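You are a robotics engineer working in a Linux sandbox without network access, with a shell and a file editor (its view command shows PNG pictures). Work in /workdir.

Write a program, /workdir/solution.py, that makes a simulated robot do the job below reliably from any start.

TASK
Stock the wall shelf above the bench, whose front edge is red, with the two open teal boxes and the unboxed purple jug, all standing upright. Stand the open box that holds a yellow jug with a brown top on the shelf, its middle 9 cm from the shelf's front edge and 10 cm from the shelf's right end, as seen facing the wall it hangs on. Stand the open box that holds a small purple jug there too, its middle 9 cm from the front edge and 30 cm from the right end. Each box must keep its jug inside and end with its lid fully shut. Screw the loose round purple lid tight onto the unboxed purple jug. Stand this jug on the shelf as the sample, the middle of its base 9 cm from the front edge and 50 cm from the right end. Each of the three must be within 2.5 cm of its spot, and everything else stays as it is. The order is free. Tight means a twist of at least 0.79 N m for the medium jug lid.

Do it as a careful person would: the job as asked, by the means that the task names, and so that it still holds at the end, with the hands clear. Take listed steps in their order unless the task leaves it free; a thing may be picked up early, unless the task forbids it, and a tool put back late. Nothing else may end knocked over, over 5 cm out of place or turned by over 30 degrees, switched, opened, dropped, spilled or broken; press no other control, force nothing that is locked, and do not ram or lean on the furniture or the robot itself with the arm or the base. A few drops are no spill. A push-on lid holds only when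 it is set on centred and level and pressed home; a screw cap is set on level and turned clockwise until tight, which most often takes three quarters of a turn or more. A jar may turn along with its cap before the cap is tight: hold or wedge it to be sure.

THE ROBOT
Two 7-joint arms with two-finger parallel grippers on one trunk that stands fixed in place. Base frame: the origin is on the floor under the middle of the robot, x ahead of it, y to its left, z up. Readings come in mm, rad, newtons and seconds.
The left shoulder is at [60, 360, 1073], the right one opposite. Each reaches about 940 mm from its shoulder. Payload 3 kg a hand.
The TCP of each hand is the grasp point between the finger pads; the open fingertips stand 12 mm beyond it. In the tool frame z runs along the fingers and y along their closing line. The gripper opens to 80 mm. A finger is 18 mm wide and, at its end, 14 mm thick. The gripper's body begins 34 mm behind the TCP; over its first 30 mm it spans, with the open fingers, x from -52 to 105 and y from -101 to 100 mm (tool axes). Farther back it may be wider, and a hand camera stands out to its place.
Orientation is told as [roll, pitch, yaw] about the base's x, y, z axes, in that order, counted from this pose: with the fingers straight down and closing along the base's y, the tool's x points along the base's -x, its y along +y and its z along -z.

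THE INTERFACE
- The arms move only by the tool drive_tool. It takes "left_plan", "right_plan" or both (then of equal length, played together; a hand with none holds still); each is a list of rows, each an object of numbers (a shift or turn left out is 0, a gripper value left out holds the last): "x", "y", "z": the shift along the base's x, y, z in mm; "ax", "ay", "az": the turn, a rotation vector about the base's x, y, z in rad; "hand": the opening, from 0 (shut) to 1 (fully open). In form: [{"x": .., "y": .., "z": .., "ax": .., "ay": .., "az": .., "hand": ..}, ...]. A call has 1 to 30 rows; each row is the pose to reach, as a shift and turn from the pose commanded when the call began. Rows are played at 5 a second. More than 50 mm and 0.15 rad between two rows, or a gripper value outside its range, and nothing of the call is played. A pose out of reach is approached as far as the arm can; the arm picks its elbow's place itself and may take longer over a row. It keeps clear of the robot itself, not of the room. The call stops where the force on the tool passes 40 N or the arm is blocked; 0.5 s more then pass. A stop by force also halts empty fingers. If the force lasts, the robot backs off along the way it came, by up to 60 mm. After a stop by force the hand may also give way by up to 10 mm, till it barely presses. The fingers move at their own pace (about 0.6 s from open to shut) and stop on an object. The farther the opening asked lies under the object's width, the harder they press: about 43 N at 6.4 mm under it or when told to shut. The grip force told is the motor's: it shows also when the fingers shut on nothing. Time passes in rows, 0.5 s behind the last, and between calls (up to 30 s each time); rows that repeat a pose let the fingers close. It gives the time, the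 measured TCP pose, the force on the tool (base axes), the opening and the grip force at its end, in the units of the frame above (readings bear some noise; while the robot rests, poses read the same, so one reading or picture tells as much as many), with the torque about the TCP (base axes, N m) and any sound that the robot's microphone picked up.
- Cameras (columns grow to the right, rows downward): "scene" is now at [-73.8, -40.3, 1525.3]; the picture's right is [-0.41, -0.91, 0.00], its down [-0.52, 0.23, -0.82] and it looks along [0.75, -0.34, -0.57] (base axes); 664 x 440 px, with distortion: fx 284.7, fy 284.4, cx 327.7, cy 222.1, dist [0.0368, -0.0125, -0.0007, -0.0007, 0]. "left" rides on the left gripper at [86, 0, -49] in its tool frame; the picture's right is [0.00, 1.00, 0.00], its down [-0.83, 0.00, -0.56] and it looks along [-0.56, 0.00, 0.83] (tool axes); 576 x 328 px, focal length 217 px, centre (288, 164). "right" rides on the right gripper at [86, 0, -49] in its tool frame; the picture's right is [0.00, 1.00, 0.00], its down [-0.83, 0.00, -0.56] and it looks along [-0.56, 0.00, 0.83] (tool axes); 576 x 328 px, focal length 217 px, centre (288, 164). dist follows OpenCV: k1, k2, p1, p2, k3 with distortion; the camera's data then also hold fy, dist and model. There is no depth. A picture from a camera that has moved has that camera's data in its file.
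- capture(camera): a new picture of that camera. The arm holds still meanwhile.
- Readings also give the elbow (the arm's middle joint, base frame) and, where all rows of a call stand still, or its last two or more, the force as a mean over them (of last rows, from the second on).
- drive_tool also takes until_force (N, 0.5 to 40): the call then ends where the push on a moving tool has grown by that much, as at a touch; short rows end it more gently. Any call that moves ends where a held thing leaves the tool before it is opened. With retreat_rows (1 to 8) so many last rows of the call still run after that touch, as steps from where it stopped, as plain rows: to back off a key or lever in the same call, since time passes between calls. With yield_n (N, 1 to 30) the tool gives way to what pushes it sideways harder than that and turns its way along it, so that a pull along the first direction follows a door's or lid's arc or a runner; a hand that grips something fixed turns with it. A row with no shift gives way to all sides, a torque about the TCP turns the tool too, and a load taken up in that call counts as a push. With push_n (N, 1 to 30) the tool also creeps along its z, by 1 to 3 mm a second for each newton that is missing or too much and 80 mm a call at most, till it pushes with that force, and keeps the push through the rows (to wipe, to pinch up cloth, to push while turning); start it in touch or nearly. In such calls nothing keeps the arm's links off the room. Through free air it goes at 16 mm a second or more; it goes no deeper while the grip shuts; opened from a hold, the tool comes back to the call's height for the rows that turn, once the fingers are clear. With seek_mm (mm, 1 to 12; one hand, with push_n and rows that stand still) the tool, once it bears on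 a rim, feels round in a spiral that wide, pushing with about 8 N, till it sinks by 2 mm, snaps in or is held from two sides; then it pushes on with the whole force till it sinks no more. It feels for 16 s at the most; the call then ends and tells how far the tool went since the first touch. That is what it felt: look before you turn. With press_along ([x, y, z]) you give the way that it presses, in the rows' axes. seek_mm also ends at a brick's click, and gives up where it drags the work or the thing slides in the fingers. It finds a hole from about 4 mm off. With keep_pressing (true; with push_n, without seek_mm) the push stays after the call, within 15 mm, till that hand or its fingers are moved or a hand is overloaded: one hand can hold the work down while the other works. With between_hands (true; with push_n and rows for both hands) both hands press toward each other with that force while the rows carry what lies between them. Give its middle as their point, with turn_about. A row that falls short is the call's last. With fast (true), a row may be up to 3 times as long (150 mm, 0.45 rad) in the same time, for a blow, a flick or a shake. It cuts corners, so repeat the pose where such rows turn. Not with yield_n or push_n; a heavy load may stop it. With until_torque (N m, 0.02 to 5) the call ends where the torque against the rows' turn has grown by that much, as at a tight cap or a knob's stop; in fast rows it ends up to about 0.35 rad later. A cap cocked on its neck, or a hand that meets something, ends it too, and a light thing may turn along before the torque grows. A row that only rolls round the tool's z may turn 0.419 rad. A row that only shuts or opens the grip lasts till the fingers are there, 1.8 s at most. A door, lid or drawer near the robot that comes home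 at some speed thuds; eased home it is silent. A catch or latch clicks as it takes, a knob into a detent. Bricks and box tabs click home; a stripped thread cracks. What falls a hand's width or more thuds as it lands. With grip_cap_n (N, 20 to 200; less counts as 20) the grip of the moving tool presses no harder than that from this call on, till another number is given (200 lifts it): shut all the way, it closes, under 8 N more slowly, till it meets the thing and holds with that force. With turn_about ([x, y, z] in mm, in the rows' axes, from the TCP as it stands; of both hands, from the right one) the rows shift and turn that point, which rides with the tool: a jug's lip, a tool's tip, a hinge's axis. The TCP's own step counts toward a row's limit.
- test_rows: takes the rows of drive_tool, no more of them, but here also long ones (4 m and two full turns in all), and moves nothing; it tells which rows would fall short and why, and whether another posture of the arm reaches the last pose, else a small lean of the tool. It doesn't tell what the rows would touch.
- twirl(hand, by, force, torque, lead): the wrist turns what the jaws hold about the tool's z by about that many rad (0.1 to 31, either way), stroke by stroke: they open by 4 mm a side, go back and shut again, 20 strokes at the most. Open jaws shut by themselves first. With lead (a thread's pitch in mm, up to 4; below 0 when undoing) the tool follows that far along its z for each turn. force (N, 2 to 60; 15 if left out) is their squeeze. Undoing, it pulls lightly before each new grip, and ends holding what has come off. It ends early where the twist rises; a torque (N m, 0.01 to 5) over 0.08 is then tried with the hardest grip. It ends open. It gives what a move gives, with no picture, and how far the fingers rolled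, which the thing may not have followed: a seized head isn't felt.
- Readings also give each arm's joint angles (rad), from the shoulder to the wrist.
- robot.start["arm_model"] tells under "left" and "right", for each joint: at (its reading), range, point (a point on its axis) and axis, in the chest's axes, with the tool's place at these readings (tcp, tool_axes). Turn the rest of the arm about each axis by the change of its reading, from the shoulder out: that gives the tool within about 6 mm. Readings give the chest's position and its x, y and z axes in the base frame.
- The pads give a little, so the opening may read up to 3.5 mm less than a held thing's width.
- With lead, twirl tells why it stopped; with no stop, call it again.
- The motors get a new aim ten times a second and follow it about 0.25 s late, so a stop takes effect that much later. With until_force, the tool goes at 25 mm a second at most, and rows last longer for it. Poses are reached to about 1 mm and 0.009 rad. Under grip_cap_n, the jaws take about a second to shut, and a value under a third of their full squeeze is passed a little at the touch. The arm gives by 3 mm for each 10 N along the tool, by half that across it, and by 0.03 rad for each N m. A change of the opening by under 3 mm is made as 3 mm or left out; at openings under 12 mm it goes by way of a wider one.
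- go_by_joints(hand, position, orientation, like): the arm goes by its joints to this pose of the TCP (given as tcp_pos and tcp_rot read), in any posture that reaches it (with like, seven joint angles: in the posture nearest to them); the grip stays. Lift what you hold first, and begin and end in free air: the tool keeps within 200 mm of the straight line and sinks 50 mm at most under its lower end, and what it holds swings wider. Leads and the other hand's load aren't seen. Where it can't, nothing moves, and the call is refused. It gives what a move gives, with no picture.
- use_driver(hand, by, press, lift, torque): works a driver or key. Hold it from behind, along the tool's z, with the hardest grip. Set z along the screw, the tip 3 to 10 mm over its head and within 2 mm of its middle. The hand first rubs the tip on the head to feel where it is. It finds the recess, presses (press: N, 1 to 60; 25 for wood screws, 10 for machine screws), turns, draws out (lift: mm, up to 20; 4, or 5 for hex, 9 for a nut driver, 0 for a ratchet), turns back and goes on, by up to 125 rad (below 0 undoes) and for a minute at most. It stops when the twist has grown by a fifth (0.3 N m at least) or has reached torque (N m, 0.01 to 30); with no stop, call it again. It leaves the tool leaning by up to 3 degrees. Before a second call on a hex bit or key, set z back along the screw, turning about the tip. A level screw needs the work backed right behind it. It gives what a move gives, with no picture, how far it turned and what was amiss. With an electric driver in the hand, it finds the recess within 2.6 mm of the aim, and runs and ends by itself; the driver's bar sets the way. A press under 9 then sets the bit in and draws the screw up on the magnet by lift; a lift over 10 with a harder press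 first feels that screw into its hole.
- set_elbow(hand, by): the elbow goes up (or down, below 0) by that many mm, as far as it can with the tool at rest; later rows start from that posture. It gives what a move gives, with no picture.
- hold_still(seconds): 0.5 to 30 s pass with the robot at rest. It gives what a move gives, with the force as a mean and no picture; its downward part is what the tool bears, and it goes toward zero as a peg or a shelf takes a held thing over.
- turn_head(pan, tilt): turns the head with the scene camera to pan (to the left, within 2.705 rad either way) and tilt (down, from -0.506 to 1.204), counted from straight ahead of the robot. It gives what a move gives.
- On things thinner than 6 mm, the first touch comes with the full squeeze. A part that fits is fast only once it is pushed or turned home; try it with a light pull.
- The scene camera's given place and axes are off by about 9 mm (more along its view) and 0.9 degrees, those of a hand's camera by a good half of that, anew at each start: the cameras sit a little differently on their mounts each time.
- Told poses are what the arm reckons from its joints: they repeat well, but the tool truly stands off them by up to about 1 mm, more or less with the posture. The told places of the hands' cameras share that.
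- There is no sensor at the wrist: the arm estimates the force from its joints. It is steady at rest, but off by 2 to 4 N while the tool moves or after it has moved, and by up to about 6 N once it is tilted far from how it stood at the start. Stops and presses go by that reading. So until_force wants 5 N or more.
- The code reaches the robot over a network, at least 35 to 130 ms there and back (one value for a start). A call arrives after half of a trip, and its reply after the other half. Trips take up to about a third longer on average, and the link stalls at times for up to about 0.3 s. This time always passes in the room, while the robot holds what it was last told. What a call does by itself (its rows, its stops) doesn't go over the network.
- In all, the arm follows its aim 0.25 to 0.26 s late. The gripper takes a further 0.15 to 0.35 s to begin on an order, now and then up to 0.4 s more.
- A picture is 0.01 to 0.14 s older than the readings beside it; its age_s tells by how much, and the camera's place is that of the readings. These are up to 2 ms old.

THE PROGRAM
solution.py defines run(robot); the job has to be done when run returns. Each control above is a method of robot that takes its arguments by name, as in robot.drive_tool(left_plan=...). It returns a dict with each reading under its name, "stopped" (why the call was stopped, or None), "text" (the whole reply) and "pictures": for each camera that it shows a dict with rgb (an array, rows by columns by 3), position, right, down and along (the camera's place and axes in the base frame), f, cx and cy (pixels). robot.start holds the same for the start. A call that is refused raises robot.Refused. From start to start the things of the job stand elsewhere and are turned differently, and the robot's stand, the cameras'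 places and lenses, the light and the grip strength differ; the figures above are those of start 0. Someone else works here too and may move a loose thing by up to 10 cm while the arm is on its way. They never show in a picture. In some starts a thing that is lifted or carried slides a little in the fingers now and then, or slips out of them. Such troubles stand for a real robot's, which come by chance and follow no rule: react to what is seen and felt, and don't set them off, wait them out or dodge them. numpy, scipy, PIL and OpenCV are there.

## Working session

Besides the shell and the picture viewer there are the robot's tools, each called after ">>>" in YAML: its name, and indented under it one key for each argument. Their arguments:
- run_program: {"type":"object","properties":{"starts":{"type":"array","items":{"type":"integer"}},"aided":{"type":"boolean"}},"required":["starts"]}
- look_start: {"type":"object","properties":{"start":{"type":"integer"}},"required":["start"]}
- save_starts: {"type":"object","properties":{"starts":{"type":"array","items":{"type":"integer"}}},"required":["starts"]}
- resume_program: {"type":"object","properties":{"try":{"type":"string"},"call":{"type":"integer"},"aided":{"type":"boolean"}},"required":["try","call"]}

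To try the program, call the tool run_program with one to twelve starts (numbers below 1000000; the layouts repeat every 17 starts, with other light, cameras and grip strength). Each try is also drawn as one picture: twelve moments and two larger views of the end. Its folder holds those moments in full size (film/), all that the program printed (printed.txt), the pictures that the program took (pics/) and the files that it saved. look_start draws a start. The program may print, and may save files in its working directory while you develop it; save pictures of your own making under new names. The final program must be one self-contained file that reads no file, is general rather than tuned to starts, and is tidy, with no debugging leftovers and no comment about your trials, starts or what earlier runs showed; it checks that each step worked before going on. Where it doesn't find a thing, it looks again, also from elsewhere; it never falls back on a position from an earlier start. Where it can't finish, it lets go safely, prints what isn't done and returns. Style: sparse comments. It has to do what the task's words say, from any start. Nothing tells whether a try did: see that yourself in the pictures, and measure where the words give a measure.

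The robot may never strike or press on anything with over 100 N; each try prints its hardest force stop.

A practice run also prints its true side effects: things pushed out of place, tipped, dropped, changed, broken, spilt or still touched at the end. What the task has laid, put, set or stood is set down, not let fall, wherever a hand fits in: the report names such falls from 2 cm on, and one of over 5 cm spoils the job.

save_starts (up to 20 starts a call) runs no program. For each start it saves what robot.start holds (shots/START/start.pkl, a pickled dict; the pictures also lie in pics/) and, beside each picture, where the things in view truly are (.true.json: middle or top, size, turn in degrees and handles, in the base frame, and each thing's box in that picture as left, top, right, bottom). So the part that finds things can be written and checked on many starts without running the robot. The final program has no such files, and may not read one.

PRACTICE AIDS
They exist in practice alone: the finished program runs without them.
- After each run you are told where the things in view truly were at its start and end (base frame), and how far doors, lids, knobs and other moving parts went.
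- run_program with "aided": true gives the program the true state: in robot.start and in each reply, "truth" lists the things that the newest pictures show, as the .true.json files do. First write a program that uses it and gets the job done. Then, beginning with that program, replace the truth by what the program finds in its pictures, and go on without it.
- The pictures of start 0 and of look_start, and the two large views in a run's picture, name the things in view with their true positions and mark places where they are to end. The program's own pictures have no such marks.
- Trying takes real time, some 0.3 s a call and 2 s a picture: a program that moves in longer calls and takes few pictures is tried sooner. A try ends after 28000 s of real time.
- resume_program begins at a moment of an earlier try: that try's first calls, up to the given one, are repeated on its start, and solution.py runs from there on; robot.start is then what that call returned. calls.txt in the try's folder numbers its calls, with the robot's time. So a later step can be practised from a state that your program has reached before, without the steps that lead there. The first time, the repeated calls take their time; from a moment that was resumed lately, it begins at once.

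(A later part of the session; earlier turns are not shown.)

```bash
cd /workdir; ls; wc -l dev/p_*.py; cat dev/p_core.py
```

```text
dev
pics
runs
shots
solution.py
start0
summ.py
  190 dev/p_core.py
   17 dev/p_dbg.py
   13 dev/p_dev.py
  260 dev/p_eyes.py
  482 dev/p_job.py
  386 dev/p_job_aided.py
   36 dev/p_stub.py
   17 dev/p_truth.py
 1401 total
from contextlib import suppress
from functools import partial
from itertools import product

import cv2
import numpy as np
from scipy.ndimage import gaussian_filter1d, map_coordinates
from scipy.optimize import least_squares
from scipy.spatial.transform import Rotation as Rot

ALONG, OUT, UP = np.eye(3)
DOWNWARD = np.diag([-1.0, 1.0, -1.0])

BOX = np.array([147.0, 105.0, 193.0])
JUG_HEIGHT, CAPPED_HEIGHT, MOUTH_RADIUS, HANDLE_REACH = 175.0, 179.0, 27.4, 75.0
CAP_HEIGHT, CAP_RADIUS = 16.0, 36.0
SHELF_LENGTH = 840.0
SET_BACK, HANDLE_BEARING = 90.0, 110.0
SPOTS = {"jug": 500.0, "purple": 300.0, "yellow": 100.0}
TIGHT = 0.79


class Failed(Exception):
    pass


class Pose:
    """A place and a heading: of a jug its base and handle, of a box its rim and the angle of its lid."""

    def __init__(self, pos, yaw=0.0, lid=0.0, capped=False):
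        self.pos, self.yaw, self.lid, self.capped = np.array(pos, float), yaw, lid, capped

    def place(self, points):
        return self.pos + points @ spin(self.yaw).T

    def at(self, *point):
        return self.place(np.array(point))


def unit(v):
    return v / np.linalg.norm(v, axis=-1, keepdims=True)


def heading(deg):
    return np.array([np.cos(np.radians(deg)), np.sin(np.radians(deg)), 0.0])


def bearing(v):
    return np.degrees(np.arctan2(v[1], v[0]))


def apart(a, b):
    return np.linalg.norm((a - b)[:2])


def wrap(deg):
    return (deg + 180) % 360 - 180


def spin(deg):
    return np.array([heading(deg), heading(deg + 90), UP]).T


def turn_between(a, b):
    return Rot.from_matrix(b @ a.T).as_rotvec()


def tool(tilt, yaw, roll=0):
    """Fingers leaning by tilt from straight down toward the heading yaw; degrees."""
    return Rot.from_euler("zyz", [roll, -tilt, yaw], degrees=True).as_matrix() @ DOWNWARD


class Arm:
    def __init__(self, robot, side, readings):
        self.robot, self.side, self.readings = robot, side, readings
        self.model = robot.start["arm_model"][side]
        self.chest = np.array(robot.start["chest position"], float)
        self.low, self.high = np.array(self.model["range"]).T
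        self.axes = np.array([unit(a) for a in self.model["axis"]])
        self.shoulder = self.chest + self.model["point"][0]

    def read(self, name):
        return np.array(self.readings[f"{self.side}_{name}"], float)

    @property
    def pos(self):
        return self.read("tcp_pos")

    @property
    def rot(self):
        return Rot.from_euler("xyz", self.read("tcp_rot")).as_matrix() @ DOWNWARD

    @property
    def width(self):
        return float(self.read("gripper_width"))

    def call(self, name, **args):
        try:
            reply = getattr(self.robot, name)(**args)
        except self.robot.Refused as refusal:
            raise Failed(f"{name} was refused: {refusal}")
        self.readings.update(reply)
        return reply

    def chain(self, q):
        turns = Rot.from_rotvec(self.axes * (q - self.model["at"])[:, None]).as_matrix()
        rot, shift, points, axes = np.eye(3), self.chest, [], []
        for point, axis, turn in zip(self.model["point"], self.axes, turns):
            points.append(rot @ point + shift)
            axes.append(rot @ axis)
            rot, shift = rot @ turn, points[-1] - rot @ turn @ point
        return (np.array(points), np.array(axes), rot @ self.model["tcp"] + shift,
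                rot @ np.transpose(self.model["tool_axes"]))

    def solve(self, pos, rot, seed):
        """Joint angles for a pose, kept near the seed and off their limits; None if there are none."""
        q, inverse_weights = np.array(seed, float), np.array([1, 3, 0.3, 3, 1, 3, 1])
        for step in range(60):
            points, axes, tcp, frame = self.chain(q)
            miss = np.r_[(pos - tcp) / 300, turn_between(frame, rot)]
            if step > 12 and np.linalg.norm(miss) < 1e-3:
                return q
            jacobian = np.vstack([np.cross(axes, tcp - points).T / 300, axes.T])
            spread = jacobian.T * inverse_weights[:, None]
            pull = 0.3 * (seed - q) * (step < 12)
            change = pull + spread @ np.linalg.solve(jacobian @ spread + 1e-3 * np.eye(6), miss - jacobian @ pull)
            q = np.clip(q + change * min(1, 0.3 / np.abs(change).max()), self.low + 0.15, self.high - 0.15)
        return None

    def posture(self, pos, rot, lean=0.0):
        """Joint angles with the elbow up; lean swings it to the side."""
        sign = self.axes[0][2]
        swing = sign * np.radians(bearing(pos - 200 * rot[:, 2] - self.shoulder))
        seed = np.array([swing + lean, 0.3, -lean, 1.6, 0.0, 1.0, 0.0])
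        axes, frame = self.chain(seed)[1::2]
        level = Rot.from_rotvec(np.cross(frame[:, 2], rot[:, 2])).as_matrix() @ frame
        roll = turn_between(level, rot) @ rot[:, 2] * (axes[6] @ frame[:, 2])
        middle = (self.low[6] + self.high[6]) / 2
        seed[6] = middle + np.radians(wrap(np.degrees(roll - middle)))
        q = self.solve(pos, rot, seed)
        return q if q is not None and abs(q[2] + lean) < 0.6 else None

    def within_reach(self, pos, rot, lean=0.0):
        """The place nearest to pos, on the way to an easy distance from the shoulder, that has a posture."""
        easy = self.shoulder * (1 - UP) + 500 * unit((pos - self.shoulder) * (1 - UP)) + pos * UP
        return next((place for place in np.linspace(pos, easy, 15) if self.posture(place, rot, lean) is not None), pos)

    def jump(self, pos, rot, lean=0.0):
        """Goes by the joints, in hops so short that the way is known."""
        now, goal = self.read("joint angles"), self.posture(pos, rot, lean)
        if goal is None:
            raise Failed(f"the {self.side} arm has no posture for {np.round(pos)}")
        hops = int(np.abs(goal - now)[:6].max() / 0.9) + 1
        for part in np.arange(1, hops + 1) / hops:
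            q = now + (goal - now) * part
            place, frame = (pos, rot) if part == 1 else self.chain(q)[2:]
            angles = Rot.from_matrix(frame @ DOWNWARD).as_euler("xyz")
            stopped = self.call("go_by_joints", hand=self.side, position=place.tolist(),
                                orientation=angles.tolist(), like=q.tolist())["stopped"]
            if stopped:
                raise Failed(f"the {self.side} arm was stopped: {stopped}")

    def drive(self, *poses, step=30, turn=0.12, opening=None, **options):
        """Straight moves through (position, orientation) pairs; returns why they stopped, if they did."""
        path = [(self.pos, self.rot)]
        for pos, rot in poses:
            start, frame = path[-1]
            swing = np.zeros(3) if rot is None else turn_between(frame, rot)
            count = int(np.ceil(max(1, np.linalg.norm(pos - start) / step, np.linalg.norm(swing) / turn)))
            for part in np.arange(1, count + 1) / count:
                path.append((start + (pos - start) * part, Rot.from_rotvec(swing * part).as_matrix() @ frame))
        for first in range(0, len(path) - 1, 30):
            start, frame = path[first]
            rows = [dict(zip(("x", "y", "z", "ax", "ay", "az"), np.r_[pos - start, turn_between(frame, rot)].tolist()))
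                    for pos, rot in path[first + 1:first + 31]]
            if opening is not None:
                rows[0]["hand"] = opening / 80
            stopped = self.call("drive_tool", **{self.side + "_plan": rows}, **options)["stopped"]
            if stopped:
                return stopped
        return None

    def move(self, *poses, **options):
        stopped = self.drive(*poses, **options)
        if stopped:
            raise Failed(f"the {self.side} arm was stopped: {stopped}")

    def grip(self, opening, **options):
        self.call("drive_tool", **{self.side + "_plan": [{"hand": opening / 80}] * 3}, **options)
        return self.width
```

```bash
cd /workdir; cat dev/p_eyes.py
```

```text
def ramp(values, zero, one):
    return np.clip((values - zero) / (one - zero), 0, 1)


def ring(radius, height=0.0, count=12):
    return np.array([radius * heading(angle) + UP * height for angle in np.arange(count) * 360 / count])


def line(start, end, count=12):
    return np.linspace(start, end, count)


class View:
    """A picture with its colour maps; mount corrects the told place (mm) and axes (deg) of its camera."""

    def __init__(self, picture, white, mount):
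        self.picture, self.mount = picture, mount
        self.place = np.array(picture["position"], float)
        self.axes = np.array([picture[name] for name in ("right", "down", "along")], float).T
        self.rgb = cv2.GaussianBlur((picture["rgb"] / white).astype(np.float32), (0, 0), 0.7)
        light = self.rgb.mean(axis=2)
        r, g, b = np.moveaxis(self.rgb, 2, 0) / (light + 15)
        self.maps = {
            "purple": ramp(np.minimum(r, b + 0.02) - g, 0.02, 0.08),
            "vivid": ramp((np.minimum(r, b) - g) * (light + 15), 5, 18),
            "tan": ramp(np.minimum(r - b, 2 * (g - b)), 0.06, 0.16) * ramp(r - g, 0.45, 0.3) * ramp(r - g, -0.02, 0.02),
            "teal": ramp(np.minimum(g, b) - r, 0.1, 0.25),
            "red": ramp(r - np.maximum(g, b), 0.35, 0.6)}
        self.maps.update(coloured=np.max(list(self.maps.values()), axis=0), light=np.log(light + 10))

    def project(self, points):
        lens, axes = self.picture, self.axes @ Rot.from_rotvec(np.radians(self.mount[3:])).as_matrix()
        local = (points - self.place - self.axes @ self.mount[:3]) @ axes
        flat = local[..., :2] / np.maximum(local[..., 2:], 1)
        if "dist" in lens:
            square = np.minimum((flat ** 2).sum(axis=-1, keepdims=True), 2)
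            flat = flat * (1 + lens["dist"][0] * square + lens["dist"][1] * square ** 2)
        return flat * [lens["f"], lens.get("fy", lens["f"])] + [lens["cx"] - 0.5, lens["cy"] - 0.5]

    def sample(self, colour, points):
        column, row = np.moveaxis(self.project(points), -1, 0)
        return map_coordinates(self.maps[colour], [row, column], order=0)

    def eye(self, pose):
        return (self.place - pose.pos) @ spin(pose.yaw)

    def trace(self, shape, pose, reach):
        """Where the edges of a shape lie in the picture: pixels, normals, and which are in view and were found."""
        edges = [np.broadcast_arrays(*edge) for edge in shape(pose.lid, self.eye(pose))[1]]
        points, tangents, sides, colours = [np.vstack(part) for part in zip(*edges)]
        pixels, ahead, aside = [self.project(pose.place(points + 0.1 * shift)) for shift in (0, tangents, sides)]
        normals = (ahead - pixels)[:, ::-1] * [1, -1]
        normals *= np.sign(((aside - pixels) * normals).sum(axis=1, keepdims=True))
        normals /= np.linalg.norm(normals, axis=1, keepdims=True) + 1e-9
        steps = np.arange(-reach - 1, reach + 1.1, 0.25)
        lines = (pixels[:, None] + steps[:, None] * normals[:, None]).astype(np.float32)
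        profiles = cv2.remap(self.rgb, lines, None, cv2.INTER_LINEAR, borderMode=cv2.BORDER_REPLICATE)
        rise = np.einsum("nsc,nc->ns", profiles[:, 8:] - profiles[:, :-8], colours)
        steps, peak = steps[4:-4], rise.argmax(axis=1)
        crest = np.maximum(rise - 0.7 * rise.max(axis=1, keepdims=True), 0) * (np.abs(steps - steps[peak, None]) < 2)
        offsets = crest @ steps / (crest.sum(axis=1) + 1e-9)
        shown = colours.any(axis=1) & ((pixels > 2) & (pixels < np.array(self.rgb.shape[1::-1]) - 3)).all(axis=1)
        return pixels + offsets[:, None] * normals, normals, shown, shown & (rise.max(axis=1) > 2.5)


# A shape gives, for a lid angle and a viewpoint in its own frame, its marks (colour, weight, points)
# and its edges (points, tangent, a side, the mix of red, green and blue that rises toward that side).
PURPLE, TAN, TEAL, RED, LIGHT = np.array([[0.5, -1, 0.5], [0.5, 0, -0.5], [-0.7, 0.35, 0.35], [0.5, -0.25, -0.25], [0.1, 0.1, 0.1]])


def open_jug(lid, eye):
    spokes = ring(1, count=60)
    marks = [("vivid", 0.8, ring(30, JUG_HEIGHT, 16)), ("vivid", -0.8, ring(20, JUG_HEIGHT)),
             ("purple", 0.2, ring(42, 80, 8))]
    return marks, [(MOUTH_RADIUS * spokes + UP * JUG_HEIGHT, np.cross(spokes, UP), spokes, PURPLE)]


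def round_lid(lid, eye):
    spokes = ring(1, count=60)
    far = spokes @ eye < CAP_RADIUS + 15
    marks = [("purple", 0.7, ring(31)), ("purple", 0.3, ring(12, count=4)), ("coloured", -1, 43 * spokes[far][::3])]
    return marks, [(CAP_RADIUS * spokes, np.cross(spokes, UP), -spokes, PURPLE * far[:, None])]


def carton(lid, eye):
    x, y = BOX[:2] / 2
    hinge, out = np.array([0, 1.5 - y, 2.5]), np.array([0, np.cos(np.radians(lid)), np.sin(np.radians(lid))])
    ajar = lid > 50
    colour, mix = ("tan", TAN) if ajar else ("teal", TEAL)

    def across(radius, count=12):
        return hinge + radius * out + line((8 - x) * ALONG, (x - 8) * ALONG, count)

    def outward(along, count=12):
        return hinge + along * ALONG + line(10 * out, 90 * out, count)

    def rim(out, height, count):
        return line([8 - x, out, height], [x - 8, out, height], count)

    marks = [(colour, 0.2, across(85, 5)), ("teal", 0.2, rim(y - 1, -2, 6)), ("tan", -0.3, rim(y + 4, 0, 5)),
             ("tan", 0.2, rim(-20, 0, 5)) if ajar else ("teal", 0.2, across(6, 5)),
             ("coloured", -0.2, across(116 if ajar else -10, 5))]
    edges = [(rim(y - 3.5, 0, 12), ALONG, OUT, TEAL * ajar),
             (across(102), ALONG, -out, TAN) if ajar else (across(0), ALONG, out, TEAL),
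             (line([-x, -y, -10], [-x, -y, -90]), UP, OUT, TEAL * (eye[0] < -x - 30 and eye[1] > -y))]
    for end in (-1, 1):
        marks += [(colour, 0.2, outward(end * (x - 4), 4)), ("coloured" if ajar else "tan", -0.2, outward(end * (x + 6), 4))]
        edges += [(outward(end * x), out, -end * ALONG, mix),
                  (line([end * x, 8 - y, 0], [end * x, y - 8, 0]), OUT, -end * ALONG, TAN * ajar)]
    return marks, edges


def red_edge(lid, eye):
    def strip(start, end, height, count, out=4):
        return line([start, out, height], [end, out, height], count)

    marks = [("red", 0.7, strip(15, SHELF_LENGTH - 15, -5, 14)), ("red", 0.3, strip(3, 60, -5, 4)),
             ("red", -0.4, strip(-60, -10, -5, 4))]
    marks += [("red", -0.5, strip(15, SHELF_LENGTH - 15, height, 6)) for height in (-70, 60)]
    edges = [(strip(10, 600, 17.5, 24, 2), ALONG, OUT - UP, RED), (strip(10, 600, -28, 24), ALONG, UP, RED),
             (line([-4.5, 4, -20], [-4.5, 4, 12]), UP, ALONG, RED)]
    return marks, edges


def misses(shape, views, traces, pose, bias=0.0):
    """How far, in pixels, the shape's edges lie from the traced ones; colour bleeds across an edge by bias."""
    for view, (pixels, normals, _, found) in zip(views, traces):
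        points = np.vstack([edge[0] for edge in shape(pose.lid, view.eye(pose))[1]])
        yield (((view.project(pose.place(points)) - pixels) * normals).sum(axis=1) - bias)[found]


def tame(errors, scale):
    return errors / np.hypot(errors, scale)


def fit(shape, views, pose, free, slack=1.5):
    """Fits those of x, y, z, yaw and lid that are free; gives the pose and the share of its edges that agree."""
    state, free = np.r_[pose.pos, pose.yaw, pose.lid, 0.0], [*free, 5]
    spread = np.array([20, 20, 20, 10, 10, 0.7])[free]

    def errors(values, traces):
        state[free] = values
        return np.concatenate([*misses(shape, views, traces, Pose(state[:3], *state[3:5]), state[5])])

    start = state[free]
    for reach in (9, 5, 3, 3):
        traces = [view.trace(shape, pose, reach + slack) for view in views]
        values = least_squares(lambda v: np.r_[tame(errors(v, traces), slack * reach / 4), (v - start) / spread], state[free]).x
        agreed = (np.abs(errors(values, traces)) < slack).sum() * (abs(state[5]) < 3)
        pose = Pose(state[:3], *state[3:5])
    shown = np.concatenate([trace[2] for trace in traces])
    return pose, agreed / max(shown.sum(), 0.35 * len(shown))


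def candidates(shape, views, guess, reach, step, heights=(0,), turns=(0,), lids=(0,)):
    """The best few poses on a grid round a guess, by the colours under the shape's marks."""
    span = np.arange(-(reach // step), reach // step + 1) * step
    grid = np.stack(np.meshgrid(span, span, [0]), -1).reshape(-1, 3) + guess.pos
    scores, poses = [], []
    for height, turn, lid in product(heights, turns, lids):
        pose = Pose(UP * height, guess.yaw + turn, guess.lid + lid)
        scores.append(sum(weight * view.sample(colour, grid[:, None] + pose.place(points)).mean(axis=1)
                          for view in views for colour, weight, points in shape(pose.lid, view.eye(guess))[0]))
        poses.append(pose)
    best, scores = np.argmax(scores, axis=0), np.max(scores, axis=0) / len(views)
    for _ in range(4):
        at = scores.argmax()
        if scores[at] < 0.25:
            return
        pose = poses[best[at]]
        yield Pose(grid[at] + pose.pos, pose.yaw, pose.lid)
        scores[np.linalg.norm(grid - grid[at], axis=1) < 40] = 0


def locate(shape, views, guess, reach, step, free=(0, 1), slack=1.5, **grid):
    for pose in candidates(shape, views, guess, reach, step, **grid):
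        pose, share = fit(shape, views, pose, free, slack)
        if share > 0.6:
            yield pose


def handle_bearing(views, jug):
    """The bearing at which a purple tube stands out best from what lies to both sides of it."""
    tube = np.array([[46, 0, 154], [54, 0, 154], [62, 0, 152], [69, 0, 144], [73, 0, 128], [76, 0, 105], [72, 0, 75]])
    yaws, scores = np.arange(-180, 180, 2), 0
    points = np.array([Pose(jug.pos, yaw).place(tube + np.array([0, -12, 12])[:, None, None] * OUT) for yaw in yaws])
    for view in views:
        purple, light = view.sample("purple", points), view.sample("light", points)
        contrast = np.maximum(1 - purple[:, 1:], 0.7 * ramp(light[:, 1:] - light[:, :1], 0.1, 0.4)).min(axis=1)
        rays, top = unit(points[:, 0] - view.place), jug.pos + UP * JUG_HEIGHT - view.place
        hidden = np.linalg.norm(rays * top[2] / rays[..., 2:] - top, axis=-1) < CAP_RADIUS
        scores = scores + (purple[:, 0] * contrast * ~hidden).mean(axis=1) / len(views)
    scores = gaussian_filter1d(scores, 1.5, mode="wrap")
    favoured = scores * (1 + 0.4 * (np.abs(wrap(yaws - jug.yaw)) < 25))
    return yaws[favoured.argmax()] if scores.max() > 0.15 else jug.yaw


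class Eyes:
    """The finders take views, a guess and how far round it to look; they give a pose or None."""

    def __init__(self, arm):
        self.arm, self.whites = arm, {}
        self.mounts = {"right": np.zeros(6), "scene": np.zeros(6)}

    def look(self, camera="right"):
        picture = self.arm.call("capture", camera=camera)["pictures"][camera]
        if camera not in self.whites:
            pixels = picture["rgb"].reshape(-1, 3) + 1.0
            pixels = pixels[pixels[:, 1] >= np.percentile(pixels[:, 1], 25)]
            self.whites[camera] = np.median(pixels / pixels[:, 1:2], axis=0)
        return View(picture, self.whites[camera], self.mounts[camera])

    def calibrate(self, views, jugs):
        """Corrects the hand camera's mount till the views agree on the jug's place; None if they cannot."""
        mount, traces = self.mounts["right"], [view.trace(open_jug, Pose(jug.pos), 4) for view, jug in zip(views, jugs)]

        def errors(values):
            mount[:] = values[4:]
            return list(misses(open_jug, views, traces, Pose(values[:3]), values[3]))

        values, spread = np.r_[jugs[-1].pos, 0.0, mount], [10, 10, 10, 1, 1, 1]
        for scale in (30, 5, 1):
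            values = least_squares(lambda v: np.r_[scale * tame(np.concatenate(errors(v)), scale), v[4:] / spread], values).x
        if max(np.median(np.abs(part)) for part in errors(values)) < 1.2:
            return Pose(values[:3], handle_bearing(views, Pose(values[:3])))
        mount[:] = 0
        return None

    def shelf(self, views, guess, reach, slack=1.5):
        grid = {"heights": np.linspace(-0.7, 0.7, 21) * reach, "turns": np.linspace(-1, 1, 5) * reach / 30}
        return next(locate(red_edge, views, guess, reach, reach / 15, (0, 1, 2, 3), slack, **grid), None)

    def mouth(self, views, guess, reach):
        """The open jug, at a height that is not yet known."""
        heights = np.linspace(-0.5, 0.5, 13) * reach
        return next(locate(open_jug, views, guess, reach, 3, (0, 1, 2), heights=heights), None)

    def cap(self, views, guess, reach):
        return next(locate(round_lid, views, guess, reach, 4), None)

    def jug(self, views, guess, reach):
        jug = next(locate(open_jug, views, guess, reach, 2.5), None)
        if not jug:
            cap = self.cap(views, Pose(guess.at(0, 0, CAPPED_HEIGHT + 1)), reach)
            jug = cap and Pose(cap.at(0, 0, -CAPPED_HEIGHT - 1), guess.yaw, capped=True)
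        if jug:
            jug.yaw = handle_bearing(views, jug)
        return jug

    def box(self, content, views, guess, reach, lids=(0,)):
        """The box with a "purple" or a "yellow" jug in it, or, with None, any."""
        turns = np.arange(-30, 31, 6)
        for box in locate(carton, views, guess, reach, 5, (0, 1, 3, 4), turns=turns, lids=lids):
            inside = box.place(line([-25, 0, -37], [45, 0, -37]))
            purple = np.mean([view.sample("purple", inside) for view in views]) > 0.25
            if content in (None, "purple" if purple else "yellow"):
                return box
        return None
```

```bash
cd /workdir; cat dev/p_job.py
```

```text
def cuboid(*spans):
    return np.stack(np.meshgrid(*[np.linspace(a, b, int((b - a) / 20) + 2) for a, b in spans]), -1).reshape(-1, 3)


HAND = np.vstack([cuboid((-32, 32), (-101, 101), (-110, -34)), cuboid((-52, 106), (-22, 22), (-100, -36)),
                  cuboid((-10, 10), (-60, 60), (-34, 12)), cuboid((-55, 55), (-55, 55), (-250, -110))])


def gap(points, pose, low, high):
    local = (points - pose.pos) @ spin(pose.yaw)
    return np.linalg.norm(np.maximum(np.maximum(low - local, local - high), 0), axis=-1).min()


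class Job:
    def __init__(self, robot):
        readings = dict(robot.start)
        self.right, self.left = Arm(robot, "right", readings), Arm(robot, "left", readings)
        self.eyes = Eyes(self.right)
        self.bench = self.shelf = self.jug = self.cap = None
        self.boxes, self.shelved, self.trail, self.turned = {}, {}, [], 0.0

    def room(self, points, jug=False):
        """Least distance from the points to the boxes and, if asked, to the jug."""
        gaps = [999.0]
        for box in self.boxes.values():
            gaps += [gap(points, box, [-74, -53, -193], [74, 53, 0]), gap(points, box, [-74, -130, 0], [74, -53, 90])]
        if jug:
            gaps.append(gap(points, self.jug, [-51, -51, 0], [82, 51, JUG_HEIGHT]))
        return min(gaps)

    def roomiest(self, pos, choices, jug=False, enough=30):
        """The first of the (tilt, yaw, roll) choices that leaves the hand enough room, else the best."""
        return max(choices, key=lambda choice: min(enough, self.room(pos + HAND @ tool(*choice).T, jug)))

    def travel(self, pos, rot, lean=0.0):
        """Takes the right hand as near as it can to a pose, by a way above the things on the bench."""
        arm, clear = self.right, pos[2] if self.bench is None else self.bench + 300
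        pos = arm.within_reach(pos, rot, lean)
        if apart(pos, arm.pos) > 30 or np.linalg.norm(turn_between(arm.rot, rot)) > 0.3:
            if arm.pos[2] < clear - 5:
                arm.move((arm.pos + UP * (clear - arm.pos[2]), None))
            arm.jump(arm.within_reach(pos + UP * max(0, clear - pos[2]), rot, lean), rot, lean)
        if np.linalg.norm(pos - arm.pos) > 1:
            arm.move((pos, rot))

    def search(self, find, guess, name):
        """Looks for a thing from high up and from several sides."""
        for along, out, yaw in ((130, 300, 0), (300, 380, 30), (280, 330, 90), (340, 380, 170), (100, 450, -30)):
            self.travel(self.shelf.at(along, out, 100), tool(0, yaw))
            seen = find([self.eyes.look()], guess, 300)
            if seen:
                return seen
        raise Failed(f"the {name} is not to be seen")

    def close_in(self, find, guess, name, vantage):
        """Follows a thing with the hand till it is seen to stand where the hand is aimed."""
        for _ in range(6):
            self.travel(*vantage(guess))
            seen = find([self.eyes.look()], guess, 120)
            if seen and apart(seen.pos, guess.pos) < 5 and abs(wrap(seen.yaw - guess.yaw)) < 10:
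                return seen
            guess = seen or self.search(find, guess, name)
        raise Failed(f"the {name} does not keep still")

    def take(self, pos, rot, widths, back=22):
        """Moves in gently along the fingers and grips; the opening must then lie within the widths."""
        arm = self.right
        arm.move((pos - back * rot[:, 2], rot))
        if arm.drive((pos, rot), until_force=8) and arm.drive((pos, rot), until_force=8):
            raise Failed("the fingers met something on their way in")
        if not widths[0] < arm.grip(0) < widths[1]:
            raise Failed(f"the fingers shut to {arm.width} mm")
        self.trail = [(pos, rot)]

    def carry(self, *poses, **options):
        arm, width = self.right, self.right.width
        for pose in poses:
            stopped = arm.drive(pose, **{"step": 22, **options})
            if arm.width < width - max(1.5, width / 10):
                self.trail = []
                raise Failed("it slipped out of the fingers")
            if stopped:
                raise Failed(stopped)
            self.trail.append((arm.pos, arm.rot))

    def touch_down(self, pos):
        """Lowers the load till it is borne, twice at the same height, near pos."""
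        touch = np.inf
        for _ in range(5):
            if self.right.drive((pos - UP * 14, None), until_force=7, step=4) and touch - self.right.pos[2] < 1.5:
                return
            touch = self.right.pos[2]
        raise Failed("no support was felt")

    def release(self, opening):
        self.trail = []
        self.right.grip(opening)

    def leave_shelf(self):
        arm = self.right
        along, out, up = (arm.pos - self.shelf.pos) @ spin(self.shelf.yaw)
        if out < 100 and up > 0:
            up = max(up + 30, 240)
            arm.drive((self.shelf.at(along, out + 15, up), None), (self.shelf.at(min(along, 300), 150, up), None))

    def let_go(self):
        """Clears both hands; a load goes back along its way and is set down."""
        arm = self.right
        if self.bench is None:
            return
        if self.left.pos[2] < self.bench + 300:
            self.release_handle()
        if self.trail and arm.width > 1:
            start, rot = self.trail[0]
            if np.linalg.norm(turn_between(arm.rot, self.trail[-1][1])) > 0.3:
                self.travel(*self.trail[-1])
            arm.drive(*self.trail[:0:-1], (start + UP * 25, rot), step=20)
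            with suppress(Failed):
                self.touch_down(start)
        self.release(36 if arm.width < 40 else 80)
        arm.drive((arm.pos - 50 * arm.rot[:, 2], None))
        self.leave_shelf()

    def attempt(self, label, step, *args):
        for _ in range(5):
            try:
                step(*args)
                return True
            except Failed as trouble:
                print(f"{label}: {trouble}")
            with suppress(Failed):
                self.let_go()
        return False

    def park_left(self):
        self.left.jump(self.left.shoulder + [370, 40, 175], tool(0, -10))

    def find_shelf(self):
        arm, eyes = self.right, self.eyes
        for pan in (-0.5, -0.8, -0.2, 1.2):
            self.shelf = eyes.shelf([eyes.look(), eyes.look("scene")], Pose(arm.shoulder + [240, -90, 130]), 300, slack=4)
            arm.call("turn_head", pan=1.2 if self.shelf else pan, tilt=0.3 if self.shelf else 0.55)
            if self.shelf:
                return
            arm.jump(arm.shoulder + [260, 150, 420], tool(15, np.degrees(pan) - 20))
        raise Failed("the shelf is not to be seen")

    def calibrate(self):
        """Circles the jug's mouth with the hand camera, which also tells the height of the bench."""
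        jug = self.search(self.eyes.mouth, Pose(self.shelf.at(280, 450, -350)), "open jug")
        views, jugs = [], []
        for tilt, yaw, roll, aside, height in ((0, 10, 0, 80, 160), (0, 10, 0, 0, 85), (0, 100, 0, -110, 260),
                                               (0, 190, 0, -80, 135), (0, 190, 0, 0, 85), (30, 0, 180, 0, 140)):
            self.bench, rot = jug.pos[2], tool(tilt, yaw, roll)
            self.travel(jug.pos + UP * JUG_HEIGHT - rot @ [0, aside, height], rot)
            views.append(self.eyes.look())
            jug = self.eyes.mouth(views[-1:], jug, 50)
            if not jug:
                raise Failed("the jug is no longer where it was")
            jugs.append(jug)
        self.jug = self.eyes.calibrate(views, jugs)
        if not self.jug:
            raise Failed("the views of the jug do not agree")
        self.bench = self.jug.pos[2]

    def measure_shelf(self):
        views = []
        for along, out, up, rot in ((220, 260, 70, tool(30, -60)), (150, 70, 200, tool(0, -70))):
            self.travel(self.shelf.at(along, out, up), rot)
            views.append(self.eyes.look())
        for reach in (70, 35):
            shelf = self.eyes.shelf(views, self.shelf, reach)
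            if not shelf:
                raise Failed("the shelf's red edge could not be measured")
            self.shelf = shelf

    def survey(self):
        self.park_left()
        if not self.shelf:
            self.find_shelf()
        if not self.jug:
            self.calibrate()
        self.measure_shelf()
        middle = self.shelf.at(280, 300, self.bench - self.shelf.pos[2])
        for name in ("yellow", "purple"):
            find = partial(self.eyes.box, name, lids=(-20, 0, 20))
            self.boxes[name] = self.search(find, Pose(middle + UP * BOX[2], self.shelf.yaw, 130), f"{name} jug's box")
        self.cap = self.search(self.eyes.cap, Pose(np.r_[middle[0], self.jug.pos[1], self.bench + CAP_HEIGHT]), "loose lid")

    def free_spot(self, along, other):
        """A place on the bench clear of the boxes and of another thing, no farther out than things already stand."""
        outermost = max(self.jug.pos[1], self.cap.pos[1]) + 30
        near = np.r_[self.shelf.at(along, 0, 0)[0], outermost - 30, self.bench]
        return max(near + cuboid((-20, 20), (-150, 30), (0, 0)), key=lambda spot: min(
            self.room(spot[None] + UP * 50), apart(spot, other.pos) - 50, 160) - 0.05 * apart(spot, near))

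    def far(self, thing):
        return apart(thing.pos, self.right.shoulder) > 740

    def well_placed(self, jug, turn, room):
        return jug.capped or (abs(wrap(jug.yaw - HANDLE_BEARING)) < turn and not self.far(jug)
                              and self.room(jug.pos[None] + UP * 50) > room)

    def present_jug(self):
        """Stands the jug in the open, its handle toward the left hand."""
        arm, neck = self.right, UP * (JUG_HEIGHT - 4)

        def vantage(jug):
            turn = wrap(HANDLE_BEARING - jug.yaw)
            yaws = [wrap(jug.yaw + offset - 85) + 85 for offset in (180, 225, 135, 45, 315, 0)]
            choices = [(0, yaw) for yaw in yaws if -40 < min(yaw, yaw + turn) and max(yaw, yaw + turn) < 205]
            if self.far(jug):
                choices = [(18, bearing(jug.pos - arm.shoulder) + offset) for offset in (0, 25, -25)]
            rot = tool(*self.roomiest(jug.pos + neck, choices))
            return jug.pos + neck - 55 * rot[:, 2], rot

        for _ in range(4):
            arm.grip(80)
            self.jug = self.close_in(self.eyes.jug, self.jug, "jug", vantage)
            if self.well_placed(self.jug, 20, 75):
                return
            rot, turn = arm.rot, wrap(HANDLE_BEARING - self.jug.yaw) * (arm.rot[2, 2] < -0.99)
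            self.take(self.jug.pos + neck, rot, (56, 67))
            spot = self.free_spot(345, self.cap)
            self.carry((arm.pos + UP * 15, None), ((arm.pos + spot + neck) / 2 + UP * 15, spin(turn / 2) @ rot),
                       (spot + neck + UP * 15, spin(turn) @ rot), step=15)
            self.touch_down(spot + neck)
            self.release(80)
            self.jug = Pose(spot, self.jug.yaw + turn)
        raise Failed("the jug could not be turned")

    def pick_cap(self):
        """Picks the lid up level; one that lies close to something is first drawn clear with the hand leaning."""
        arm = self.right

        def vantage(cap):
            choices = list(product((0, 20), (60, 90, 30, 120, 0, 150, 180, -30, -60, -90)))
            rot = tool(*self.roomiest(cap.pos, choices, jug=True))
            if rot[2, 2] > -0.99:
                rot = tool(*self.roomiest(cap.pos, choices, jug=True, enough=12))
            return cap.pos - 50 * rot[:, 2], rot

        for _ in range(3):
            self.cap = self.close_in(self.eyes.cap, self.cap, "loose lid", vantage)
            if arm.rot[2, 2] < -0.99:
                self.take(self.cap.pos - UP * 2.5, tool(0, bearing(-arm.rot[:, 0])), (66, 75))
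                self.carry((arm.pos + UP * 270, None))
                return
            self.take(self.cap.pos, arm.rot, (66, 75))
            self.cap = Pose(self.cap.pos - 50 * heading(bearing(arm.rot[:, 2])))
            self.carry((arm.pos + UP * 8, None), (self.cap.pos + UP * 8, None))
            self.touch_down(self.cap.pos)
            self.release(80)
            arm.move((arm.pos - 50 * arm.rot[:, 2], None))
        raise Failed("there is no room to grip the lid")

    def look_at_jug(self):
        self.jug = self.close_in(self.eyes.jug, self.jug, "jug", lambda jug: (jug.at(0, 0, JUG_HEIGHT + 110), tool(0, 200)))
        return self.jug

    def hold_handle(self):
        arm = self.left
        for _ in range(5):
            jug = self.look_at_jug()
            if not self.well_placed(jug, 45, 62):
                raise Failed("the jug has been moved")
            rot, out, pos = tool(52, jug.yaw + 180), heading(jug.yaw), jug.at(HANDLE_REACH, 0, 97)
            arm.jump(pos + 70 * out + UP * 120, rot, 0.3)
            arm.move((pos + 45 * out, rot), opening=44)
            seen = self.eyes.jug([self.eyes.look()], jug, 120)
            if seen and apart(seen.pos, jug.pos) < 6:
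                if not arm.drive((pos, rot), until_force=8) and 8 < arm.grip(0) < 18:
                    return
            self.release_handle()
        raise Failed("the jug's handle could not be held")

    def release_handle(self):
        arm = self.left
        back = unit(arm.rot[:, 2] * [-1, -1, 0])
        arm.grip(44)
        arm.move((arm.pos + 60 * back, None), (arm.pos + 80 * back + UP * 150, None))
        self.park_left()

    def regrip_cap(self, yaw):
        arm, rot = self.right, tool(0, yaw)
        arm.grip(80)
        arm.move((self.jug.at(0, 0, CAPPED_HEIGHT + 55) * UP + arm.pos * (1 - UP), None))
        arm.jump(arm.pos, rot)
        jug = self.eyes.jug([self.eyes.look()], self.jug, 40)
        if not jug or not jug.capped:
            raise Failed("the lid is not on the jug")
        self.jug = jug
        self.take(jug.at(0, 0, CAPPED_HEIGHT - 2), rot, (66, 75))
        self.trail = []

    def settle_cap(self):
        felt = self.right.call("drive_tool", right_plan=[{}] * 3, push_n=10, seek_mm=5)["stopped"] or ""
        return self.right.pos[2] < self.bench + CAPPED_HEIGHT + 4 or "two sides" in felt

    def seat_cap(self):
        arm, rot = self.right, tool(0, 200)
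        for _ in range(3):
            seat = self.look_at_jug().at(0, 0, CAPPED_HEIGHT + 1)
            if arm.width > 60:
                arm.drive((seat + UP * 24, rot), step=22)
            if arm.width > 60:
                arm.drive((seat - UP * 6, rot), until_force=6)
            if arm.width < 60:
                raise Failed("the lid slipped out of the fingers")
            if arm.pos[2] < seat[2] + 3 or self.settle_cap():
                self.trail, self.turned = [], 0.0
                return
        raise Failed("the lid does not settle on the neck")

    def tighten(self):
        arm, twists = self.right, []
        arm.call("drive_tool", right_plan=[{}] * 4, push_n=15)
        while len(twists) < 20 and max(twists, default=0) < 1.5 * TIGHT:
            arm.call("drive_tool", right_plan=[{"az": -0.02}] + [{"az": -0.04}] * 3)
            twists.append(arm.read("moment")[2])
        return twists[-1] >= 1.5 * TIGHT or np.mean(twists[-6:]) > 1.17 * TIGHT

    def screw_cap(self):
        arm, backed_off = self.right, False
        for _ in range(8):
            start = arm.rot
            stopped = arm.drive(*[(arm.pos, spin(-turn) @ start) for turn in (60, 120, 175)], turn=0.11,
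                                push_n=8, until_torque=0.45)
            turn = np.degrees(np.linalg.norm(turn_between(start, arm.rot)))
            self.turned += turn
            if stopped and self.turned < 240 and not backed_off:
                # A lid that binds so early is cocked: turn it back so that it can drop level.
                arm.drive((arm.pos, spin(turn / 2) @ arm.rot), (arm.pos, spin(20) @ start), turn=0.11, push_n=5)
                self.turned, backed_off = self.turned - turn - 20, True
            elif stopped:
                self.regrip_cap(self.jug.yaw + 20)
                if self.tighten():
                    arm.grip(80)
                    arm.move((arm.pos + UP * 70, None))
                    return
            self.regrip_cap(200)
        raise Failed("the lid does not come tight")

    def cap_jug(self):
        self.present_jug()
        loose = not self.jug.capped
        if loose:
            self.pick_cap()
        self.hold_handle()
        if loose:
            self.seat_cap()
        else:
            self.regrip_cap(200)
            self.settle_cap()
        self.screw_cap()
        self.release_handle()

    def spot(self, name, forward=0.0):
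        return self.shelf.at(SPOTS[name], forward - SET_BACK, 0)

    def shelve_jug(self):
        arm, goal = self.right, Pose(self.spot("jug"))

        def grasp(jug, yaw):
            return jug.pos + UP * (CAPPED_HEIGHT - 7) - 3 * heading(yaw), tool(50, yaw, 180)

        def vantage(jug):
            choices = [(50, yaw, 180) for yaw in (-20, -35, -50, -65, 0)]
            pos, rot = grasp(jug, self.roomiest(jug.at(0, 0, CAPPED_HEIGHT), choices, enough=20)[1])
            return pos - 60 * rot[:, 2] + UP * 15, rot

        arm.grip(80)
        self.jug = self.close_in(self.eyes.jug, self.jug, "jug", vantage)
        self.take(*grasp(self.jug, bearing(arm.rot[:, 2])), (66, 75), back=50)
        self.carry((arm.pos + UP * 15, None), step=8)
        pos, rot = grasp(goal, self.shelf.yaw - 35)
        self.carry((arm.pos + UP * 280, None), (pos + spin(self.shelf.yaw) @ [-70, 220, 45], rot))
        self.carry((pos + UP * 45, rot), (pos + UP * 22, rot), step=18)
        for _ in range(3):
            self.touch_down(pos)
            self.release(80)
            arm.move((arm.pos - 60 * rot[:, 2] + UP * 10, rot))
            jug = self.eyes.jug([self.eyes.look()], goal, 60)
            if not jug:
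                raise Failed("the jug is not standing on the shelf")
            if apart(jug.pos, goal.pos) < 15:
                arm.move((self.shelf.at(290, 110, 230), rot))
                return
            self.take(*grasp(jug, self.shelf.yaw - 35), (66, 75), back=50)
            self.carry((arm.pos + UP * 12, None), (pos + UP * 12, rot), step=10)
        raise Failed("the jug does not stay on its spot")

    def pinch(self, name, box):
        """The grip on a box's front wall; the hand leans more where it has to reach far."""
        return box.at(8, 51, -20), tool(5 if SPOTS[name] < 200 else 11.5, box.yaw)

    def goal(self, name):
        return Pose(self.spot(name, 4) + UP * BOX[2], self.shelf.yaw, 99)

    def leave_box(self, name):
        arm, out = self.right, heading(self.shelf.yaw + 90)
        pos, rot = self.pinch(name, self.goal(name))
        self.touch_down(pos)
        self.release(36)
        arm.move((arm.pos + 12 * out, rot), (pos + 12 * out + UP * 45, rot), (pos + 120 * out + UP * 60, rot), step=20)

    def shelve_box(self, name):
        arm, out = self.right, heading(self.shelf.yaw + 90)
        find, lean = partial(self.eyes.box, name), -1.1 if SPOTS[name] < 200 else -0.25

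        def vantage(box):
            pos, rot = self.pinch(name, box)
            return pos + UP * 100, rot, lean

        arm.grip(32)
        box = self.close_in(find, self.boxes[name], "box", lambda box: (box.at(-20, 10, 190), tool(0, 0), lean))
        self.boxes[name] = box = self.close_in(find, box, "box", vantage)
        self.take(*self.pinch(name, box), (1.2, 6), back=40)
        self.carry((arm.pos + UP * 15, None), step=8)
        pos, rot = self.pinch(name, self.goal(name))
        self.carry((arm.pos + UP * 300 + out * max(0, 280 - (arm.pos - pos) @ out), None), (pos + 260 * out + UP * 47, rot))
        self.carry((pos + UP * 47, rot), (pos + UP * 25, rot), step=18)
        self.touch_down(pos)
        # The wall folds the open lid upright, which makes room for the fingers behind it.
        hover = pos + UP * (arm.pos[2] - pos[2] + 9)
        self.carry((hover, rot))
        arm.drive((hover - out * 69, rot), until_force=10)
        self.carry((hover, rot), step=15)
        self.leave_box(name)
        del self.boxes[name]

    def shut_lid(self, name):
        arm, goal = self.right, self.goal(name)
        rot, halfway = tool(78, goal.yaw - 28, -90), (goal.at(-60, 130, 125), tool(45, goal.yaw - 20, -45))

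        def on_lid(box, angle, radius, off, inward):
            y, z, _ = radius * heading(angle) + off * heading(angle + 90)
            return box.at(inward - BOX[0] / 2, y - BOX[1] / 2, z), rot

        arm.move(halfway, opening=0)
        for _ in range(4):
            arm.move((goal.at(-130, 45, 92), rot))
            view = self.eyes.look()
            box = self.eyes.box(None, [view], goal, 40, lids=(-goal.lid, -30, -15, 0, 15))
            if box and box.lid < 3:
                arm.move(halfway, (goal.at(0, 240, 60), tool(10, 0)))
                return apart(box.pos, self.spot(name))
            box = box or goal
            if apart(box.pos, self.spot(name)) > 17 and box.lid > 80:
                pos, upright = self.pinch(name, box)
                arm.move(halfway, (pos + UP * 90 + 60 * heading(box.yaw + 90), upright), opening=32)
                self.take(pos, upright, (1.2, 6), back=60)
                self.carry((arm.pos + UP * 9, None), (self.pinch(name, goal)[0] + UP * 9, self.pinch(name, goal)[1]), step=10)
                self.leave_box(name)
                arm.move(halfway, opening=0)
                continue
            arm.move(on_lid(box, box.lid, 68, 26, -28), step=20)
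            arm.move(on_lid(box, box.lid, 68, 26, 0), until_force=8)
            angles = np.linspace(max(box.lid - 8, 12), 12, 12)
            arm.move(*[on_lid(box, angle, 70, 18, min(8, (box.lid - angle) / 8)) for angle in angles], step=10)
            arm.drive(on_lid(box, 0, 72, 6, 8), until_force=7, step=1.5)
            arm.move((arm.pos + UP * 30, None))
        raise Failed("the lid does not stay shut")


def run(robot):
    job, undone = Job(robot), []
    if not job.attempt("survey", job.survey):
        print("Not done: the things of the job were not all found, so none was moved.")
        return
    if not job.attempt("screwing the lid on", job.cap_jug):
        undone += ["lid tight on the jug", "jug on the shelf"]
    elif not job.attempt("shelving the jug", job.shelve_jug):
        undone.append("jug on the shelf")
    for name in ("purple", "yellow"):
        if not job.attempt(f"shelving the {name} jug's box", job.shelve_box, name):
            undone.append(f"{name} jug's box shut and on the shelf")
        elif not job.attempt(f"shutting the {name} jug's box", job.shut_lid, name):
            undone.append(f"{name} jug's box shut")
    print("Not done: " + "; ".join(undone) + "." if undone else "Done.")
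```

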